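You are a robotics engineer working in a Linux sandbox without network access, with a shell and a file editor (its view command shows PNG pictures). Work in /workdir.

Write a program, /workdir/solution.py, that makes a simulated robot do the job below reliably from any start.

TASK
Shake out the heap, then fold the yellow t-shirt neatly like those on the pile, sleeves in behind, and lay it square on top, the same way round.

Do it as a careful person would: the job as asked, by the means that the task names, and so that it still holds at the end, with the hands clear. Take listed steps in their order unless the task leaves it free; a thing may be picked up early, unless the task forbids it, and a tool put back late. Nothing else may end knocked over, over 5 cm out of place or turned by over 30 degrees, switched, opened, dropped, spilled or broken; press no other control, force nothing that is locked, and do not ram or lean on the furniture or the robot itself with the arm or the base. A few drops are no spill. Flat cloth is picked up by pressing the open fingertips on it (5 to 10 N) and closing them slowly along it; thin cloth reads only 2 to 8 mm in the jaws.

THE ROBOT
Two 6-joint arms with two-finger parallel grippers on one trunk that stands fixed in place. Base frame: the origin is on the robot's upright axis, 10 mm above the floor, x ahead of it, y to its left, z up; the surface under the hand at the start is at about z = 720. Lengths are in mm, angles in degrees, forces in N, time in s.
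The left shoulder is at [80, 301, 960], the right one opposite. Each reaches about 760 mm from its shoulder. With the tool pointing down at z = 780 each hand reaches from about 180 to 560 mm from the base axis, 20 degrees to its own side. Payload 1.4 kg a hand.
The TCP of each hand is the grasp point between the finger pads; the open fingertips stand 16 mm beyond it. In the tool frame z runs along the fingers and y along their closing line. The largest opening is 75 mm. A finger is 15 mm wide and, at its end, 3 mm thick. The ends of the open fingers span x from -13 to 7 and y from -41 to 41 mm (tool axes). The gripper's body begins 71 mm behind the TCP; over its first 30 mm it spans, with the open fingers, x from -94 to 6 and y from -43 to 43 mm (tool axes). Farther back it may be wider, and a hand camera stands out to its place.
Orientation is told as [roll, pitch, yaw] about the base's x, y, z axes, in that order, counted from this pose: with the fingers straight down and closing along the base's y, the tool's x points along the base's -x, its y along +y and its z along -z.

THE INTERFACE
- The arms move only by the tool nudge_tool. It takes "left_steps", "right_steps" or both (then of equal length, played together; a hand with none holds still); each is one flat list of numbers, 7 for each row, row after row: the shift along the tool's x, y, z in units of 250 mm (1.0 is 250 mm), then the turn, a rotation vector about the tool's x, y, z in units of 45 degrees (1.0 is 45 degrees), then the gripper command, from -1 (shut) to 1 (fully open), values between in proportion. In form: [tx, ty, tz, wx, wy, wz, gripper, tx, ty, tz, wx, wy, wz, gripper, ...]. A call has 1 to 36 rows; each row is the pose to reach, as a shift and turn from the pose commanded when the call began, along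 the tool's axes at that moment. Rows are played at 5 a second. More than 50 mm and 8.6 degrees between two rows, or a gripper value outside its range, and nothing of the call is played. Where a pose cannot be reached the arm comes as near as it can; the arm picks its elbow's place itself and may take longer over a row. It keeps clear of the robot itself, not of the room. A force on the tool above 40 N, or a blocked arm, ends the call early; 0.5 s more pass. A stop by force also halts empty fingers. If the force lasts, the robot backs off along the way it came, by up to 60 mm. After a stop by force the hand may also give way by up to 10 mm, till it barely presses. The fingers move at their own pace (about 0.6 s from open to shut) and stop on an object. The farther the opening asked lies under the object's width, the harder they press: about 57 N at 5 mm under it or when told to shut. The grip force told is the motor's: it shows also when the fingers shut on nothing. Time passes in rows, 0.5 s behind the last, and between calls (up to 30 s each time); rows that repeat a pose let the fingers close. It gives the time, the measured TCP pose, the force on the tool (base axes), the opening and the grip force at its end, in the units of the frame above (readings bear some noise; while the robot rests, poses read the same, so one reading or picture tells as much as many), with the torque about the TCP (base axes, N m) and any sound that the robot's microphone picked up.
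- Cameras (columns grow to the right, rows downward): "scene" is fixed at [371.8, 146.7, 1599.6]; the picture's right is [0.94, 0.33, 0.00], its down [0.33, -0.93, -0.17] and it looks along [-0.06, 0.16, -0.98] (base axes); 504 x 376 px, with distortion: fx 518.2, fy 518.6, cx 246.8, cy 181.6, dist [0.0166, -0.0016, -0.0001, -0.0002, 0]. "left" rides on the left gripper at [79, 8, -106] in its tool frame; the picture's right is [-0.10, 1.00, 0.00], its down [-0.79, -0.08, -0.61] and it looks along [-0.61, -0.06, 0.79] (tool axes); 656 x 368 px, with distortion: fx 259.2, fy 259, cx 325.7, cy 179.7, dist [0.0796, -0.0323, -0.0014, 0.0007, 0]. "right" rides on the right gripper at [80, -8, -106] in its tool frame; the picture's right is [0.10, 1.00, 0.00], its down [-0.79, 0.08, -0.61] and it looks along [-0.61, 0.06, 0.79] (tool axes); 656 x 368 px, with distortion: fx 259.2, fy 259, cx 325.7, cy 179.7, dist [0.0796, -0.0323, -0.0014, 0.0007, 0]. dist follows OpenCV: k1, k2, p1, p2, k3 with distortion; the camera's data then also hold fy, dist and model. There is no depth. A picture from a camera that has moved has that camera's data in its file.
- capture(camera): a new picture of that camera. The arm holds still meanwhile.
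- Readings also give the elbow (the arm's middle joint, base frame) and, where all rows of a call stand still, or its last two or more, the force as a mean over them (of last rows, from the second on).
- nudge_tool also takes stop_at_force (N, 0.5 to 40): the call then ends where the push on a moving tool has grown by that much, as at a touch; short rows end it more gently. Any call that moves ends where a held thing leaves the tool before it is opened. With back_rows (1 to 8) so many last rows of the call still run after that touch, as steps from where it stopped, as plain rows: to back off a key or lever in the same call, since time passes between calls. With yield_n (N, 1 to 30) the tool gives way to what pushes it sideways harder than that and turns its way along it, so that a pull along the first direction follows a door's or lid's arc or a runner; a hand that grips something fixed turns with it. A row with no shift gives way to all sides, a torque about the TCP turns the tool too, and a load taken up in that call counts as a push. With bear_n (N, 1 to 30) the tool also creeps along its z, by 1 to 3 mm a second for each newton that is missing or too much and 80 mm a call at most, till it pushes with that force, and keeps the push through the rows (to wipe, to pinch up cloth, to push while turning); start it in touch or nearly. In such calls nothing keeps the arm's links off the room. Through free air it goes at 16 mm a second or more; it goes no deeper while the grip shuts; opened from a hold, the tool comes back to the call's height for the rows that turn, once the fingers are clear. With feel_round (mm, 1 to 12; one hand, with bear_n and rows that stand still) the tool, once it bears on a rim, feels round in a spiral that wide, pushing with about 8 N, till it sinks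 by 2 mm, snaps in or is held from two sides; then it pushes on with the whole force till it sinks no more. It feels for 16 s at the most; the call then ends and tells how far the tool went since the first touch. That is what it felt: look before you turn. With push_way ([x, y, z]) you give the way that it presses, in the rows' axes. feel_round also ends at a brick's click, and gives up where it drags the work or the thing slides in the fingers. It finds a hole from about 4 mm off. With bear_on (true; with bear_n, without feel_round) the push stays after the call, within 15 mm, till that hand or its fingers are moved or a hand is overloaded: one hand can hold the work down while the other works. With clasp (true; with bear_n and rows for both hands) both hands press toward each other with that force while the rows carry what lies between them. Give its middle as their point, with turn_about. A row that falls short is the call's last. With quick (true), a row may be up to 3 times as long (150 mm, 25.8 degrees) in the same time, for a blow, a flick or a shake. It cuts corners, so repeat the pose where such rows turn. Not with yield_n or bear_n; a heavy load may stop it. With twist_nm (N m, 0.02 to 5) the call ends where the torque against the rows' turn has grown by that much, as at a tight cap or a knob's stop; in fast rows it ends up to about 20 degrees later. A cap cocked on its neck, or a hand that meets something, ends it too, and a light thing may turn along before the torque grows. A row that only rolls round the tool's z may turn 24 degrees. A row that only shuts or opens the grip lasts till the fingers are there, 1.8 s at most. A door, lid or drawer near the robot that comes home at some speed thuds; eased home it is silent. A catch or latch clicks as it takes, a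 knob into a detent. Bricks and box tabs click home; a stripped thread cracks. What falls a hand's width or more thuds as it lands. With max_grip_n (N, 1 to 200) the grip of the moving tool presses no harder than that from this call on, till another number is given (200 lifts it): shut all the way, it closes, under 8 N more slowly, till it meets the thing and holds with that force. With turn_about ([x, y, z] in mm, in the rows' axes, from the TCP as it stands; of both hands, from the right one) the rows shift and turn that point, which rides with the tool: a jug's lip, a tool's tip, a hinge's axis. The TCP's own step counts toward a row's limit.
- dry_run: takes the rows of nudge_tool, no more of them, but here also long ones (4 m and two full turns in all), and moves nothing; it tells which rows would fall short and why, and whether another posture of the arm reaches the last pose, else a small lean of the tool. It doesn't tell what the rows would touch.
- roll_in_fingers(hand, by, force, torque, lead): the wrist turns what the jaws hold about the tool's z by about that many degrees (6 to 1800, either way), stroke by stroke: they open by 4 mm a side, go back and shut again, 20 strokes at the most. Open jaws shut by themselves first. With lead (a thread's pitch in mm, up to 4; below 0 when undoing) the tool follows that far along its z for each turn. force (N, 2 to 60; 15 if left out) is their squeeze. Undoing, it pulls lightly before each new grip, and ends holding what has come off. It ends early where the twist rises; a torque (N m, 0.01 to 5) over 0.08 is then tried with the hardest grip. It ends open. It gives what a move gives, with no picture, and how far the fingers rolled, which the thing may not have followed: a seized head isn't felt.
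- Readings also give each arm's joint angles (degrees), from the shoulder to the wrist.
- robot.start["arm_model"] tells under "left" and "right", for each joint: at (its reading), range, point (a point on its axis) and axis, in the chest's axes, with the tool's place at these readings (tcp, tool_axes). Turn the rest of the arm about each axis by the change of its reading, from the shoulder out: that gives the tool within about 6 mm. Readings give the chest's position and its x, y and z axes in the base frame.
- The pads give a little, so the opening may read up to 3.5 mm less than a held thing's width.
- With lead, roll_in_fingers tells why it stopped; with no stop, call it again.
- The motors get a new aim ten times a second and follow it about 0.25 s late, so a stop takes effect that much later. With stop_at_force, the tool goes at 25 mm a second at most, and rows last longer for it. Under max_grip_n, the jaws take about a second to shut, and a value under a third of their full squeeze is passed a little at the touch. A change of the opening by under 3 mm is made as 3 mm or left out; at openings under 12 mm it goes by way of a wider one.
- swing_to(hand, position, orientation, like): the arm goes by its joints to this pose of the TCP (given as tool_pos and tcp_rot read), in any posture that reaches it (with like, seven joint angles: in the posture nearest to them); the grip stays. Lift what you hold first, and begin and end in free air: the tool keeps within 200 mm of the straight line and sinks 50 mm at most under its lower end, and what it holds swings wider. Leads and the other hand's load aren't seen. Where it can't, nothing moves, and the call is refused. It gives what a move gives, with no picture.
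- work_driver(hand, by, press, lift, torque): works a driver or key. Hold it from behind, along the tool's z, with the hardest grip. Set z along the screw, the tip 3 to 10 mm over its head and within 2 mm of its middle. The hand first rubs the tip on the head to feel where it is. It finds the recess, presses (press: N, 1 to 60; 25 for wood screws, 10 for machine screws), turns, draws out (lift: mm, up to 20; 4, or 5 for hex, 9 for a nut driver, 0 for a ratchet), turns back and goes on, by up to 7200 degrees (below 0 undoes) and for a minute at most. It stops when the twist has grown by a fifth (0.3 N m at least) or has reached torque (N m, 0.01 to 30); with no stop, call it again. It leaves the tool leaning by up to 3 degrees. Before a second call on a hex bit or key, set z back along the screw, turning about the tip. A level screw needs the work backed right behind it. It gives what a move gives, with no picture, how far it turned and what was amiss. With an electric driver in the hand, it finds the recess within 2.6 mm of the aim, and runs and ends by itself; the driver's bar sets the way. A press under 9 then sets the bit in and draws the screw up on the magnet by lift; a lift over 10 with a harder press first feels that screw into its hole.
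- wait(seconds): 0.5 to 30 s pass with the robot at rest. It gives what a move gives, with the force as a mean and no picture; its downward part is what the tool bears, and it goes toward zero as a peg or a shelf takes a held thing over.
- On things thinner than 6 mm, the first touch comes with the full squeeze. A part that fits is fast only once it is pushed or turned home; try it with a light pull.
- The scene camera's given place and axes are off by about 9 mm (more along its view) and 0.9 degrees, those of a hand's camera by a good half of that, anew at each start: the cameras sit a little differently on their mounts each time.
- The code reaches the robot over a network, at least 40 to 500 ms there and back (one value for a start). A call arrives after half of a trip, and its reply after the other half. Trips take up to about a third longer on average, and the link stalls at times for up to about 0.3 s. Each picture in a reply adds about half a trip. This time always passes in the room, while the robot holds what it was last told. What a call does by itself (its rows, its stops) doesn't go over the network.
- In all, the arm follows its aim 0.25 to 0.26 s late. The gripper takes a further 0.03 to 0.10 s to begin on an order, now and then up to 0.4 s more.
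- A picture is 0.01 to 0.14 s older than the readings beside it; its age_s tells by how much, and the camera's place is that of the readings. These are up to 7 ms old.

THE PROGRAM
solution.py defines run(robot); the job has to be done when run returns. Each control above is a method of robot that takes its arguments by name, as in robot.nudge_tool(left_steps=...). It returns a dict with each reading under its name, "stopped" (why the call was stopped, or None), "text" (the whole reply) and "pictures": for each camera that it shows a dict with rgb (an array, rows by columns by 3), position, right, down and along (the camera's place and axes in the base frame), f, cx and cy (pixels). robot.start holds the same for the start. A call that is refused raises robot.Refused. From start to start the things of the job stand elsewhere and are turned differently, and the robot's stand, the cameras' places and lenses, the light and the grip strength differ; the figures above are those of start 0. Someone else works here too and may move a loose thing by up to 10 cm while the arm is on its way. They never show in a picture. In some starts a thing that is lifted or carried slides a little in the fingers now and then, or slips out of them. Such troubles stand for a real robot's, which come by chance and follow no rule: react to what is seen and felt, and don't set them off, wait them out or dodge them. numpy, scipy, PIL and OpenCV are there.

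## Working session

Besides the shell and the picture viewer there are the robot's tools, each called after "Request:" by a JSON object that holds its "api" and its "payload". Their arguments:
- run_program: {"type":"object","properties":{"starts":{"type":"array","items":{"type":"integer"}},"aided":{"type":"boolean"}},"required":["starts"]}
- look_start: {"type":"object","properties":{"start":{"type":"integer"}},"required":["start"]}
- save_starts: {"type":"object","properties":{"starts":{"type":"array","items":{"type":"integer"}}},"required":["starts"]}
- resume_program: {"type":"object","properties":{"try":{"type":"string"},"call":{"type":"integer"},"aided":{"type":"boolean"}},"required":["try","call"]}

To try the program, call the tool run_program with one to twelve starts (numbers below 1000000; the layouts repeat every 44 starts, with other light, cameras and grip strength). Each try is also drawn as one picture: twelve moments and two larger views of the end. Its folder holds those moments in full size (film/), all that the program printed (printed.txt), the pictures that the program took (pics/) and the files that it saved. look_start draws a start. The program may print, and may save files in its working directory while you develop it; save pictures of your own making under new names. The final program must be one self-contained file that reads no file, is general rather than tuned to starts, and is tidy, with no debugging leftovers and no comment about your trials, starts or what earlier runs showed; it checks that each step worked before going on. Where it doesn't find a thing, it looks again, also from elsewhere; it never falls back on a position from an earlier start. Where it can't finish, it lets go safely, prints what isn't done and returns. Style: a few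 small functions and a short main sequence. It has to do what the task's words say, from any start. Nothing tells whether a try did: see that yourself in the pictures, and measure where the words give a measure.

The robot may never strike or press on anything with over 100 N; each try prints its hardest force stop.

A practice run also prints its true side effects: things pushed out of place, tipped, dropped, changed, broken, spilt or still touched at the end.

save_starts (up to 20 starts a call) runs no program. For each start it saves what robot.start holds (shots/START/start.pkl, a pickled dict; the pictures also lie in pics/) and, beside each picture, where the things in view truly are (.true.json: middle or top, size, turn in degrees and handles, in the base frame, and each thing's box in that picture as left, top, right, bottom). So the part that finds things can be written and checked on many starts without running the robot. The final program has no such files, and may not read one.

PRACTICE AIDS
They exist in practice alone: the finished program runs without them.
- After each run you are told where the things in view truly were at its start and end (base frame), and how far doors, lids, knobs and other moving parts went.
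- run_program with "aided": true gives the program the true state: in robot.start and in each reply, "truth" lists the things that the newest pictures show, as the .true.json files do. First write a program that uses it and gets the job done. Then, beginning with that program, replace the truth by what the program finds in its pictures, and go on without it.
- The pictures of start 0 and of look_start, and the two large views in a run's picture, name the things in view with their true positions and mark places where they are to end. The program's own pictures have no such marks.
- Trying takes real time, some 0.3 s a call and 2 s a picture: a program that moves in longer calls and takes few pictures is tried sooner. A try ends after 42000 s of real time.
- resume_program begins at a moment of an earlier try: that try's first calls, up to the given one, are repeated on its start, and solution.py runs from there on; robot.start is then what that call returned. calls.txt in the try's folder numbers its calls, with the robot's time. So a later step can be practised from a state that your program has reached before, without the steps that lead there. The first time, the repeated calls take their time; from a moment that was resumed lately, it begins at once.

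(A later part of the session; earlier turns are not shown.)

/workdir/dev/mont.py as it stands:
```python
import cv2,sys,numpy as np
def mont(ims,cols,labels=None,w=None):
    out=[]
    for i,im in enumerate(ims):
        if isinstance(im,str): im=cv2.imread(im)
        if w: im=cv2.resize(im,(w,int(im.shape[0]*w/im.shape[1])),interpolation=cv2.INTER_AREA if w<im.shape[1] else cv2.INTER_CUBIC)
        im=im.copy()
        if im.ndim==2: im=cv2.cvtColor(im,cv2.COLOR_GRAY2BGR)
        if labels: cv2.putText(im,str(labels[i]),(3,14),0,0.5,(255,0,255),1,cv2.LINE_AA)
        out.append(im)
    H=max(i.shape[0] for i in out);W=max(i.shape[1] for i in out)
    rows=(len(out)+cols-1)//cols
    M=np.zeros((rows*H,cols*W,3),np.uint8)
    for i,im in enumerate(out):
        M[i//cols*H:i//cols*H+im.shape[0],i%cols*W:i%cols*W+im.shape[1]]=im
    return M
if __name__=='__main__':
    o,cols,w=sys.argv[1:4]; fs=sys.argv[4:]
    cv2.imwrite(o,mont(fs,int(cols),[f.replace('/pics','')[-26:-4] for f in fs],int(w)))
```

```bash
cd /workdir && cat src/f_fold.py src/g_main.py; cat dev/main.py; cat dev/mk2.sh
```

```text
# ---------------------------------------------------------------- folding

def swing(rig, start, end, pivot, direction):
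    """Bear on the cloth with the left hand and slide that spot round a pivot, which trails after it."""
    first, last = start - pivot, end - pivot
    way, turn, tail = [(start, 0)], 0, pivot
    for t in np.linspace(0, 1, 9)[1:]:
        at = pivot + (length(first) * (1 - t) + length(last) * t) * heading(bearing(first) + t * wrap(bearing(last) - bearing(first)))
        tail = at - length(first) * heading(bearing(at - tail))
        way.append((at, wrap(bearing(at - tail) - bearing(first))))
    yaw = wrap(2 * direction + 140 + way[-1][1]) / 2 + 20 - way[-1][1] / 2
    rig.move({LEFT: [dict(at=start, h=110, yaw=yaw, lean=0, roll=0, spin=0, grip=OPEN), dict(h=55)]}, quick=True)
    rig.move({LEFT: [dict(h=15), dict(h=3, press=2, rows=3), *[dict(at=at, yaw=yaw + turn) for at, turn in way[1:]], {},
                     dict(h=23, press=0, rows=2), dict(h=100)]}, step=28)


def outermost(shirt, place, side, first, last):
    """Where to take hold of the spread shirt's side edge, between two distances from its collar."""
    along = place.local(shirt.points)[:, 0]
    return shirt.farthest(place.direction + 90 * side, 17, (along > first) & (along < last))


def draw_clear(rig, shirt, pile):
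    """Slide the shirt away from the pile and the table's edge, which draws its right sleeve out straight."""
    place, _ = shirt.as_spread()
    shift = np.array([max(240 - place.middle[0], 0), 95])
    way = shift / length(shift)
    start = shirt.points.mean(0) + 95 * way
    swing(rig, start, start + shift, start - 1000 * way, place.direction)
    return survey(rig, LEFT, start, 4, pile)


def turn_in(rig, place, start, end, high, low, lean, roll):
    """Take the edge of the cloth and lay it over sideways, in an arc so high and ending so low."""
    side = np.sign(place.local(start)[1])
    inward = -side * place.axes[1]
    last = dict(at=end + 45 * inward, h=low, yaw=place.direction, lean=lean, spin=0, grip=0, press=0)
    roll = next((r for r in range(roll, 0, -5) if rig.aim(LEFT, dict(last, roll=side * r)) is not None), 0)
    print('turn in', start, place.local(start), place.local(end), roll)  # DEV
    pinch(rig, {LEFT: dict(at=start, h=110, inward=bearing(inward), yaw=place.direction, lean=lean, roll=-8 * side)}, 44, 3, 10, 1.4)
    carry(rig, {LEFT: [dict(at=start + (end - start) * (1 - heading(t)[0]) / 2, h=8 + (low - 4) * t / 180 + high * heading(t)[1],
                            roll=side * min(roll, t / 3)) for t in range(30, 181, 30)]}, step=30)
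    rig.move({LEFT: [dict(at=end + 3 * inward, h=low, grip=16, rows=3), dict(at=end + 40 * inward, h=low + 12, rows=3), dict(h=110)]})


def fold_side(rig, shirt, pile, side):
    """Fold a side and its sleeve onto the back, narrower at the hem, which is to lie hidden."""
    place, _ = shirt.as_spread(right_half=HALF_STRIP if side > 0 else HALF_SHIRT)
    print('place', place.middle, place.direction, _)  # DEV
    for band, u, v, narrower, arc in (((360, 370), 365, 154, 16, (50, 16, 18, 40)), (SLEEVE_BAND, 120, 220, -16, (75, 22, 0, 40))):
        for _ in range(4):
            start = outermost(shirt, place, side, *band)
            out = side * place.local(start)[1]
            if out < 105:
                break
            try:
                turn_in(rig, place, start, place.at(u, side * (pile.size[1] - narrower - min(v, out + 55))), *arc)
            except Failed as failure:
                print("trying again:", failure)
                set_down(rig)
            shirt = survey(rig, LEFT, place.at(210, 0), 6, pile)
        else:
            raise Failed("a side of the shirt does not stay folded")
    return shirt


def draw_near(rig, shirt, pile):
    """Slide the half folded shirt, one end after the other, to where both hands reach it."""
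    goal, pull = Box((250, 288), 0), -45
    for _ in range(6):
        place, _ = shirt.as_spread(right_half=HALF_STRIP)
        aside = {u: goal.local(place.at(u, pull))[1] - pull for u in (315, 110)}
        print('near', place.middle, round(place.direction), round(_, 3))  # DEV
        u = max(aside, key=lambda u: abs(aside[u]))
        if abs(aside[u]) < 18:
            return shirt
        start = place.at(u, pull)
        end = goal.at(u if u > 212 else goal.local(start)[0], pull - 6 * np.sign(aside[u]))
        swing(rig, start, end, place.at(212 - 2 * (u - 212), 20), place.direction)
        shirt = survey(rig, LEFT, end, 6, pile)
    raise Failed("the shirt could not be drawn near")


def astride(box, span, way):
    """Waypoints for the hands at both sides of a box, leaning toward each other, from (u, h, lean, flip).

    flip turns what they hold forward over its end.
    """
    return {hand: [dict(at=box.at(u, side * span / 2), h=h, yaw=box.direction - 90 * side, lean=lean, roll=0,
                        spin=90 + side * flip) for u, h, lean, flip in way] for hand, side in SIDES.items()}


def take_shoulders(rig, shirt, strip):
    """Take both shoulders of the strip; gives the place between the hands and their distance."""
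    u, bite = 30 - strip.size[0] / 2, V('bite', 18, 26)
    left, right = side_edges(shirt, strip, u).values()
    held, span = Box(strip.at(u, (left + right) / 2), strip.direction), left - right - 2 * bite
    for hand, (point,) in astride(held, span, [(0, 130, 8, 0)]).items():
        pinch(rig, {hand: dict(point, inward=point["yaw"])}, 2 * bite + 8, 3.2, 10, 1.4)
        rig.move({hand: [dict(lean=32, h=8)]})
    return held, span


def fold_across(rig, shirt, pile):
    """Roll the shoulders over beyond the hem, low so that the sleeves stay in, drawing the strip nearer between the rolls."""
    strip = shirt.box(0)
    held, span = take_shoulders(rig, shirt, strip)
    span += V('taut', 16, 28)
    far = 437 - held.middle[0]
    back = far - (strip.size[0] + 30 - far) / 2
    line = Box(strip.at(strip.local(held.middle)[0], 0), strip.direction)
    carry(rig, astride(held, span, [(6, 32, 34, 40), (20, 42, 38, 90), (42, 44, 45, 140), (65, 44, 45, 180)]), step=22)
    for _ in range(2):
        carry(rig, astride(line, span, [(far - 10, 42, 45, 180), (far, 22, 45, 180)]), step=22)
        snap(rig, 'roll')  # DEV
        rig.move({hand: [dict(h=8, press=2, rows=4), point, {}, dict(h=30, press=0, rows=2)]
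                  for hand, (point,) in astride(line, span, [(back, 8, 45, 180)]).items()}, step=18)
        snap(rig, 'roll')  # DEV
    carry(rig, astride(line, span, [(far, 42, 45, 180), (far - 8, 12, 45, 180)]), step=22)
    draw_away(rig, line, 20)
    rig.park(RIGHT)
    return survey(rig, LEFT, line.at(far - 90, 0), 18, pile)


def draw_away(rig, box, opening):
    """Open both hands and draw them off to the sides of a box, which flattens the edges that they held."""
    rig.move({hand: [dict(at=rig.state[hand]["at"] + side * out * box.axes[1], h=rig.state[hand]["h"] + up, grip=opening, rows=4)
                     for out, up in ((3, -7), (48, 5), (58, 80))] for hand, side in SIDES.items()})


def at_side(box, u, v, h, tilt, **more):
    """A waypoint at a box's side, the jaws closing across it and their tips tilted toward its middle line."""
    return dict(at=box.at(u, v), h=h, yaw=box.direction, lean=0, roll=-np.sign(v) * tilt, **more)


def side_edges(garment, box, u):
    along, across = box.local(garment.points).T
    return {LEFT: across[abs(along - u) < 8].max(), RIGHT: across[abs(along - u) < 8].min()}


def scoop(rig, box, u, edges, bite, drag, least):
    """Take side edges through all their layers: one finger pins the cloth while the other slides under it."""
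    def stance(edge, grip, **more):
        tilt = np.degrees(np.arcsin(14 / max(grip, 27)))
        return at_side(box, u, edge - np.sign(edge) * (bite + grip * (drag - heading(tilt)[0] / 2)), tilt=tilt, grip=grip, **more)

    rig.move({hand: [READY[hand], stance(edge, OPEN, h=130), dict(h=55)] for hand, edge in edges.items()}, quick=True)
    for bite in (bite, bite + 8, bite + 16):
        rig.move({hand: [stance(edge, OPEN, h=40, rows=3), dict(h=12), dict(h=1, rows=2), dict(press=5, rows=3),
                         *[stance(edge, grip, h=1, rows=2) for grip in (55, 38, 25, 14, 0, 0)], dict(h=12, press=0)]
                  for hand, edge in edges.items()})
        edges = {hand: edge for hand, edge in edges.items() if not rig.holds(hand, least)}
        if not edges:
            return
    raise Failed("not all layers were caught")


def lay_on_pile(rig, shirt, pile):
    """Lift the packet by the middle of both sides, slack so that it hangs as a stiff trough, and set it on the pile."""
    def way(box, points):
        return {hand: [at_side(box, BALANCE + u, v + SIDES[hand] * out, h, 45) for u, out, h in points] for hand, v in held.items()}

    rig.park(LEFT)
    packet, top = shirt.box(0), pile.top
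    pile = find_pile(rig, pile.middle, top)
    scoop(rig, packet, BALANCE, side_edges(shirt, packet, BALANCE), 34, 0.3, 5.5)
    held = {hand: packet.local(rig.state[hand]["at"])[1] for hand in HANDS}
    out, goal = -28, Box(pile.at(0, 3), pile.direction)
    carry(rig, way(packet, [(0, out, 50), (0, out, top + 105)]), step=18)
    over = V('over', 14, 50)
    carry(rig, way(goal, [(over, out, top + 105), (over, out, top + 75)]), step=22)
    snap(rig, 'over')  # DEV
    carry(rig, way(goal, [(over - 14, 4, top + 42), (0, 8, top + 22), (0, 10, top + 10)]), step=15)
    draw_away(rig, goal, 40)
    rig.park(LEFT)
    return survey(rig, RIGHT, pile.middle, top + 20)



# ---------------------------------------------------------------- the job

def run(robot):
    rig = Rig(robot)
    try:
        pile = prepare(rig)
        shirt = spread(rig, pile)
        shirt = draw_clear(rig, shirt, pile)
        shirt = fold_side(rig, shirt, pile, -1)
        shirt = draw_near(rig, shirt, pile)
        shirt = fold_side(rig, shirt, pile, 1)
        shirt = fold_across(rig, shirt, pile)
        lay_on_pile(rig, shirt, pile)
        rig.park(RIGHT)
    except Failed as failure:
        set_down(rig)
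        print("The shirt does not lie neatly folded on the pile:", failure)
def stage(rig, name, pile):
    rig.pb = (pile.middle, pile.direction, pile.size); rig.ph = pile.top; checkpoint(rig, name); TAG[0] = name
STAGES = dict(spread=lambda rig, shirt, pile: spread(rig, pile), clear=draw_clear, right=lambda *a: fold_side(*a, -1), near=draw_near, sides=lambda *a: fold_side(*a, 1), across=fold_across, lay=lay_on_pile)
def main(robot, at=None):
    order = list(STAGES); shirt = None; SEED[0] = str(robot.start['right_tool_pos'])
    if at:
        rig = resume(robot, *at[:2]); pile = Box(*rig.pb, rig.ph); order = order[order.index(at[2]):order.index(at[3]) + 1]; TAG[0] = 'was'
        if at[2] != 'spread': shirt = survey(rig, LEFT, np.array([420, 340]), 18 if at[2] in ('flip', 'lay') else 6, pile)
    else:
        rig = Rig(robot); pile = prepare(rig)
    for name in order:
        stage(rig, name, pile); shirt = STAGES[name](rig, shirt, pile)
        if name in ('sides', 'across', 'flip'): b = shirt.box(0); print('BOX', name, b.middle.round(), round(b.direction), b.size.round(), robot.shirt and (robot.shirt['lies_open'], round(robot.shirt['top_z'] - rig.table)))
        if name in ('across', 'flip'): inspect(rig, LEFT, b.middle, name)
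        if name == 'lay':
            pile = Box(*rig.pb, rig.ph); inspect(rig, RIGHT, pile.middle, 'end'); rig.park(RIGHT); stage(rig, 'end', pile); keep(rig, shirt, polys=[corners(pile)]); b = shirt.box(pile.direction)
            print('END', pile.local(b.middle), round(b.direction - pile.direction), b.size - pile.size, pile.local(shirt.mark))
            if robot.shirt: truth_in(rig)
#!/bin/bash
cd /workdir; (cat src/[a-y]_*.py dev/hooks.py -) > solution.py; python3 -m py_compile solution.py
```

```bash
cd /workdir && cat dev/hooks.py; cat dev/sum.sh; cat dev/grid.py; cat dev/stereo.py; cat dev/seq.py; cat dev/ld.py
```

```text
# ======== DEV HOOKS
import builtins, json, pickle, time, traceback, glob
np.set_printoptions(suppress=True, precision=1, linewidth=200)
def print(*a):
    with open('log.txt', 'a') as f: builtins.print(*a, file=f)
class Spy:
    def __init__(s, robot, n=0):
        s.r = robot; s.start = robot.start; s.Refused = robot.Refused; s.n = n; s.t0 = time.time(); s.shirt = None; s.pile = None; s.rig = None; s.t = 0
    def __getattr__(s, name):
        def call(**kw):
            s.n += 1
            r = getattr(s.r, name)(**kw)
            for t in r.get('truth', []):
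                if name == 'capture' and t['name'] == 'yellow t-shirt': s.shirt = t; s.own = np.array(t['own_corners'] + [t['neck']])
                if t['name'].startswith('folded') and (s.pile is None or t['centre'][2] >= s.pile['centre'][2] - 5): s.pile = t
            if name == 'nudge_tool' and s.rig:
                rig = s.rig; rig.reading = r; o = f"[{s.n} t={r['time_s']:.0f} w={time.time()-s.t0:.0f}]"
                for a in HANDS:
                    if a + '_steps' in kw:
                        p, R = rig.true_pose(a)
                        o += f" {a[0].upper()} {(p-[0,0,rig.table]).round().astype(int)} l{np.degrees(np.arctan2(-R[2,0],-R[2,2])):.0f} e{(rig.read_pose(a)[0]-rig.command[a][0]).round().astype(int)} g{r[a+'_gripper_width']}"
                print(o, r['stopped'] or '', *[l for l in r['text'].split('\n') if 'out of reach' in l or 'sound' in l])
            return r
        return call
_look = Rig.picture
def save(rig, p, name):
    s = rig.robot; f = f'{s.n:03d}_{name}'
    cv2.imwrite(f + '.png', p['rgb'][:, :, ::-1])
    d = {k: v for k, v in p.items() if k not in ('rgb', 'free')}
    if 'place' in p: d.update(position=p['place'], right=p['axes'][:, 0], down=p['axes'][:, 1], along=p['axes'][:, 2]); pickle.dump(dict(p, zt=rig.table, shirt=s.shirt, pile=s.pile), open(f + '.pkl', 'wb'))
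    json.dump({**{k: (v.tolist() if isinstance(v, np.ndarray) else v) for k, v in d.items()}, 'shirt': s.shirt, 'zt': float(rig.table)}, open(f + '.json', 'w'))
def look(self, hand, **where):
    p = _look(self, hand, **where); save(self, p, TAG[0] + '_' + hand); return p
Rig.picture = look
TAG = ['cal']
def snap(rig, name='f'):
    save(rig, rig.robot.capture(camera='scene')['pictures']['scene'], name + '_scene')
    s = rig.robot
    if s.shirt: print(f'[{s.n}] own', s.own.astype(int).tolist(), 'open', s.shirt['lies_open'], 'top', round(s.shirt['top_z'] - rig.table))
def checkpoint(rig, name):
    s = rig.robot; pickle.dump({k: v for k, v in vars(rig).items() if k != 'robot'}, open(f'rig{s.n}.pk', 'wb')); print('CHECKPOINT', name, s.n)
def resume(robot, run, n):
    rig = Rig.__new__(Rig); vars(rig).update(pickle.load(open(f'/workdir/runs/{run}/rig{n}.pk', 'rb'))); rig.robot = robot; robot.n = n; robot.rig = rig; [v.setdefault('spin', 0) for v in rig.state.values()]; return rig
_init = Rig.__init__
def init(self, robot): robot.rig = self; _init(self, robot)
Rig.__init__ = init
def run(robot):
    try: main(Spy(robot))
    except Exception: print(traceback.format_exc()); builtins.print('CRASH')
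_survey = survey
def survey(rig, hand, near, height, ignore=None):
    return keep(rig, _survey(rig, hand, near, height, ignore))
def keep(rig, g, **more):
    s = rig.robot
    v = g.view; im = v.rgb.astype(np.uint8)
    pickle.dump(dict(rgb=im, seen=v.seen, patch=g.patch, low=v.low, cell=v.cell, shirt=s.shirt, pile=s.pile, **more), open(f'{s.n:03d}_{TAG[0]}.top', 'wb'))
    print(f'[{s.n}] survey {TAG[0]} area {g.area:.0f} print {v.printed(g.patch)[1]:.3f}', (s.own[:, :2].astype(int).tolist(), s.shirt['lies_open'], round(s.shirt['top_z'] - rig.table)) if s.shirt else '')
    return g
def hands(rig, which=HANDS):
    for a in which: im = rig.robot.capture(camera=a)['pictures'][a]['rgb'][70:270, 200:460, ::-1]; cv2.imwrite(f'{rig.robot.n:03d}_{a[0]}.hand.png', im)
def corners(b): return [b.at(i * b.size[0] / 2, j * b.size[1] / 2) for i, j in ((-1, -1), (-1, 1), (1, 1), (1, -1))]
def variant(first):
    import os
    return max(int(d[:3]) for d in os.listdir('/workdir/runs') if os.path.exists(f'/workdir/runs/{d}/film.png')) + 1 - first
def truth_in(rig):
    s, p = rig.robot.shirt, rig.robot.pile; b = Box(p['centre'][:2], p['yaw'] + 90)
    print('TRUE corners', b.local(np.array(s['corners'])[:, :2]).astype(int).tolist(), 'own', np.c_[b.local(rig.robot.own[:, :2]), rig.robot.own[:, 2] - p['foot_top_z'][1]].astype(int).tolist(), 'top', s['top_z'] - p['foot_top_z'][1], s['lies_open'])
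import zlib
CHOSEN = {}; SEED = ['']
def V(name, *options):
    if name not in CHOSEN:
        CHOSEN[name] = options[np.random.default_rng(zlib.crc32((name + SEED[0]).encode())).integers(len(options))]; print('VAR', name, CHOSEN[name])
    return CHOSEN[name]
def inspect(rig, hand, near, name):
    side = -1 if hand == LEFT else 1; d = bearing(near - ARM_BASE[hand]); P = []; old = TAG[0]; TAG[0] = 'x'
    turn = dict(yaw=d + 85 * side, lean=-16, roll=-28 * side)
    for r, k in ((370, 5), (320, 8), (260, 5), (340, 17), (330, -3)):
        tip = np.append(ARM_BASE[hand] + r * heading(d - side * k), 435) - tool_axes(**turn) @ LENS
        with suppress(Failed): P.append(rig.look(hand, at=tip[:2], h=tip[2], **turn))
    pickle.dump(dict(P=P, zt=rig.table, near=near, pb=rig.pb, ph=rig.ph), open(f'{rig.robot.n:03d}_{name}.stereo', 'wb')); TAG[0] = old
#!/bin/bash
cd /workdir; date +%d-%H:%M; for d in $(ls -d runs/$1* | sort -t t -k3 -n); do echo "${d#runs/}: $(grep -h -E "${2:-^spread|CHECK|BOX|END|Failed|afresh|Error}" $d/log.txt | grep -v raise | sed -e 's/CHECKPOINT //' -e 's/<run_path>.//' | cut -c1-${W:-70} | tr -s ' ' | tr '\n' ';')"; done
# grid.py run(s) tag[:idx],tag[:idx].. k halfx halfy  -> one row per tag, one column per start
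import sys,glob,pickle,cv2,numpy as np; sys.path.insert(0,'/workdir/dev')
from show import draw
from mont import mont
runs,tags,k,hx,hy=sys.argv[1:6]; k,hx,hy=float(k),float(hx),float(hy)
ds=sorted(sum([glob.glob(f'/workdir/runs/{r}'+('' if 'start' in r else '*')) for r in runs.split(',')],[]),key=lambda d:(d.split('/')[-1][:3],int(d.split('start')[-1])))
ds=[d for d in ds if glob.glob(f"{d}/*_{tags.split(',')[0].split(':')[0]}.top")]
ims=[];lab=[]
for tag in tags.split(','):
    tag,i=(tag+':-1').split(':')[:2]
    for d in ds:
        fs=sorted(glob.glob(f'{d}/*_{tag}.top'))
        try:
            t=pickle.load(open(fs[int(i)],'rb')); a,b=np.nonzero(t['patch']); c=t['low']+t['cell']*np.array([a.min()+a.max(),b.min()+b.max()])/2
            ims.append(draw(t,[c[0]-hx,c[0]+hx-.01,c[1]-hy,c[1]+hy-.01],k))
        except IndexError: ims.append(np.zeros((8,8,3),np.uint8))
        lab.append(d.split('/')[-1].replace('_start','/')+' '+tag)
cv2.imwrite('/workdir/view/a.png',mont(ims,int(sys.argv[6]) if len(sys.argv)>6 else len(ds),lab))
# stereo.py runs tags [cols] -> view/b.png: colour + height (0..60) per packet
exec(open('/workdir/dev/src.py').read())
from multiprocessing import Pool
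def hm(f):
    t=pickle.load(open(f,'rb')); end='end' in f.split('/')[-1] or 'pat' in f; base=t['zt']+(t['ph'] if end else 0); c=np.array(t['near'],float)
    box=Box(c,t['pb'][1] if end else 0); g=np.arange(-140,140,1.4); U,W=np.meshgrid(g,g[10:-10],indexing='ij'); xy=c+U[...,None]*box.axes[0]+W[...,None]*box.axes[1]
    zs=np.arange(-46 if end else -6,76,2.); cost=[];cols=[]
    for z in zs:
        I=[];M=[];C=[]
        for p in t['P']:
            px=project(p,p['place'],p['axes'],np.dstack([xy,np.full(U.shape,base+z)])).astype('f'); im=cv2.remap(p['rgb'].astype('f'),px,None,cv2.INTER_CUBIC); C.append(im)
            a=cv2.GaussianBlur(np.log(np.maximum(im,0)+10),(0,0),.7); I.append(a-cv2.GaussianBlur(a,(0,0),5)*.9); M.append(cv2.remap(p['free'],px,None,cv2.INTER_NEAREST).astype('f'))
        I,M,C=map(np.array,(I,M,C)); n=M.sum(0); w=(M/np.maximum(n,1))[...,None]; m=(I*w).sum(0)
        d=(I-m)*M[...,None]; d-=np.array([cv2.GaussianBlur(x,(0,0),4) for x in d])
        e=np.where(n>1,np.minimum((d*d).sum((0,3))/np.maximum(n-1,1),.01),.004)
        v=cv2.GaussianBlur(np.minimum(((m-cv2.GaussianBlur(m,(0,0),3))**2).sum(-1),.02),(0,0),3.5)
        e=cv2.GaussianBlur(e,(0,0),3.5); cost.append(e/(e+v)); cols.append((C*w).sum(0))
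    cost=np.array(cost); tot=0; pen=np.minimum(.06*abs(np.subtract.outer(*[np.arange(len(zs))]*2))**1.3,1.5).astype('f')
    for ax in (1,2):
        for sg in (1,-1):
            A=np.moveaxis(cost,ax,0)[::sg].astype('f').copy()
            for i in range(1,len(A)): A[i]+=(A[i-1][None]+pen[...,None]).min(1)-A[i-1].min(0)
            tot=tot+np.moveaxis(A[::sg],0,ax)
    k=ndimage.median_filter(tot.argmin(0),5); H=zs[k]; rgb=np.take_along_axis(np.array(cols),k[None,...,None],0)[0]
    r,gr,b=cv2.split(cv2.GaussianBlur(rgb,(0,0),1)); y=ndimage.binary_fill_holes((np.minimum(r,gr)-b>.26*(r+12))&(gr-b>.5*(r-b)))
    y=ndimage.binary_opening(y&(H>-4 if end else True),iterations=2); L,n=ndimage.label(y); y=L==L[100,90]; inner=ndimage.binary_erosion(y,iterations=10)
    st=np.percentile(H[inner],[10,50,90,99.5]).astype(int); ext=[int(x) for x in (U[y].min(),U[y].max(),W[y].min(),W[y].max())]
    hc=cv2.applyColorMap(np.uint8(np.clip(H/60*255,0,255)),cv2.COLORMAP_TURBO)*y[...,None].astype(np.uint8); im=np.uint8(np.clip(rgb[...,::-1]*200/np.median(r[y]),0,255)).copy()
    if end:
        for a in (im,hc): cv2.rectangle(a,(90-67,100-80),(90+67,100+83),(255,0,255),1)
    return np.vstack([im[::-1,::-1],hc[::-1,::-1]]),f"{f.split('/')[-2].replace('_start','/')} {f.split('_')[-1][:-7]}",f"h{st.tolist()} u{ext[:2]} v{ext[2:]} {ext[1]-ext[0]}x{ext[3]-ext[2]} fill {y.sum()*1.96/(ext[1]-ext[0])/(ext[3]-ext[2]):.2f}"
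if __name__=='__main__':
    ds=sorted(sum([glob.glob(f'/workdir/runs/{r}'+('' if 'start' in r else '*')) for r in sys.argv[1].split(',')],[]),key=lambda d:(d.split('/')[-1][:3],int(d.split('start')[-1])))
    fs=[f for tag in sys.argv[2].split(',') for d in ds for f in sorted(glob.glob(f'{d}/*_{tag}.stereo'))]
    cv2.setNumThreads(1); R=Pool(4).map(hm,fs)
    for r in R: print(r[1],r[2] if 'end' in r[1] or 'pat' in r[1] else r[2].split(' u')[0])
    cv2.imwrite('/workdir/view/b.png',mont([r[0] for r in R],int(sys.argv[3]) if len(sys.argv)>3 else 8,[r[1] for r in R]))
# seq.py run tags starts ncols k [box]: one row per start
import sys,glob,pickle,cv2,numpy as np; sys.path.insert(0,'/workdir/dev')
from show import draw; from mont import mont
run,tags,starts,n,k=sys.argv[1:6]; n=int(n); box=[float(v) for v in sys.argv[6:10]] or (180,720,100,740)
ims=[];lab=[]
for s in starts.split(','):
    fs=sorted(sum([glob.glob(f'/workdir/runs/{run}_start{s}/*_{t}.top') for t in tags.split(',')],[])); fs=fs[:n] if n>0 else fs[n:]
    for f in fs:
        t=pickle.load(open(f,'rb')); b=box
        if len(box)<4:
            i,j=np.nonzero(t['patch']); c=t['low']+t['cell']*np.array([i.min()+i.max(),j.min()+j.max()])/2; b=[c[0]-box[0],c[0]+box[0],c[1]-box[-1],c[1]+box[-1]]
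        ims.append(draw(t,b,float(k))); lab.append(f'{s} '+f.split('/')[-1][:3])
    for _ in range(abs(n)-len(fs)): ims.append(np.zeros((8,8,3),np.uint8)); lab.append('')
W=max(i.shape[1] for i in ims)
cv2.imwrite('/workdir/view/a.png',mont(ims,abs(n)*max(1,1400//(W*abs(n))),lab))
import sys; sys.path.insert(0,'/workdir/dev')
exec(open('/workdir/dev/src.py').read())
from show import draw; from mont import mont
def load(f):
    t=pickle.load(open(f,'rb')); v=TopView([],730); v.rgb=t['rgb'].astype(np.float32); v.seen=t['seen']; return t,Garment(v,t['patch'])
```

```bash
cd /workdir && ls runs | tail -15; W=90 dev/sum.sh 089 'VAR|BOX|Failed|afresh|again|Error|^END|^flap' | cut -c1-700
```

```text
088_start5
088_start6
088_start8
089_start0
089_start1
089_start12
089_start15
089_start16
089_start18
089_start19
089_start2
089_start3
089_start6
089_start8
089_start9
04-17:33
089_start0: VAR inset 19;flap left 123 85 [367.9 469.5];flap right 123 88 [372. 269.5];VAR open A;BOX sides [492. 281.] -9 [381. 179.] (0.45, 43);VAR bite 18;VAR taut 28;BOX across [414. 298.] 1 [213. 216.] (0.31, 52);VAR over 14;END [ -1. -10.6] 1 [-11.2 34.3] [-58.1 -23.6];
089_start1: VAR inset 19;flap left 126 75 [366. 483.];flap right 126 82 [366.3 282.9];VAR open A;BOX sides [496. 282.] -5 [378. 170.] (0.45, 38);VAR bite 18;VAR taut 16;BOX across [403. 291.] -8 [203. 218.] (0.29, 52);VAR over 14;END [-2.6 8.6] 6 [-12. 50.5] [-25.6 -6.1];
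089_start2: VAR inset 19;flap left 119 67 [336.8 484.3];flap right 119 67 [337.9 284.3];VAR open A;BOX sides [496. 286.] -1 [383. 170.] (0.44, 38);VAR bite 26;VAR taut 16;BOX across [388. 295.] 5 [197. 199.] (0.27, 45);VAR over 50;Failed: right hand out of reach, approached as far as the arm can;
089_start3: VAR inset 19;flap left 126 83 [359.5 480. ];flap right 126 86 [360. 280.];VAR open B;starting afresh: left hand out of reach, approached as far as the arm can;starting afresh: left hand out of reach, approached as far as the arm can;Failed: the shirt could not be spread out;
089_start6: VAR inset 15;flap left 123 78 [350.3 477.5];flap right 123 85 [359.9 277.6];VAR open B;BOX sides [461. 286.] 13 [383. 176.] (0.45, 59);VAR bite 18;VAR taut 28;BOX across [426. 277.] -43 [279. 208.] (0.37, 78);Failed: stopped in row 19 (right hand): the force on the tool passed its limit at 40 N (th;
089_start8: VAR inset 15;flap left 120 90 [351. 458.9];flap right 120 103 [368.5 259.2];VAR open B;BOX sides [491. 288.] 3 [385. 147.] (0.38, 61);VAR bite 26;VAR taut 16;BOX across [414. 299.] 28 [214. 189.] (0.28, 55);VAR over 14;END [2.6 8.6] -3 [-16.8 14.7] [-85.6 31.9];
089_start9: VAR inset 19;flap left 121 87 [345.1 452.6];flap right 121 88 [339.4 252.7];VAR open B;BOX sides [473. 290.] -1 [360. 176.] (0.43, 55);VAR bite 18;VAR taut 28;BOX across [391. 261.] -25 [182. 225.] (0.27, 46);VAR over 50;END [ 2.1 11.9] -5 [-2.3 44.6] [-14.3 75.5];
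089_start12: VAR inset 19;flap left 128 66 [339.3 437.3];flap right 128 77 [322.2 237.7];VAR open A;starting afresh: right hand out of reach, approached as far as the arm can;starting afresh: left hand out of reach, approached as far as the arm can;starting afresh: left hand out of reach, approached as far as the arm can;starting afresh: left hand out of reach, approached as far as the arm can;starting afresh: left hand out of reach, approached as far as the arm can;starting afresh: left hand out of reach, approached as far as the arm can;starting afresh: left hand out of reach, approached as far as the arm can;starting afresh: left hand out of reach, approached as far as the arm can;Failed:
089_start15: VAR inset 19;flap left 123 81 [357. 478.4];flap right 123 86 [362. 278.4];VAR open B;BOX sides [455. 292.] 5 [389. 163.] (0.42, 61);VAR bite 18;VAR taut 28;BOX across [409. 275.] -6 [211. 190.] (0.27, 58);Failed: not all layers were caught;
089_start16: VAR inset 19;flap left 119 62 [353.6 491.1];flap right 119 67 [344.4 291.3];VAR open B;BOX sides [479. 287.] 1 [358. 179.] (0.42, 54);VAR bite 26;VAR taut 16;BOX across [413. 276.] -11 [192. 195.] (0.25, 58);Failed: not all layers were caught;
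089_start18: VAR inset 15;flap left 120 56 [351.7 480.8];flap right 120 85 [372.7 279.8];VAR open A;BOX sides [453. 287.] 5 [411. 173.] (0.47, 32);VAR bite 26;VAR taut 16;BOX across [360. 286.] 25 [195. 225.] (0.31, 45);Failed: not all layers were caught;
089_start19: Failed: the shirt could not be spread out;
```

```bash
cd /workdir && python3 dev/grid.py 089_start0,089_start1,089_start2,089_start18 spread,right,sides,across,end 2.2 260 260 4
```

```text
(no output)
```

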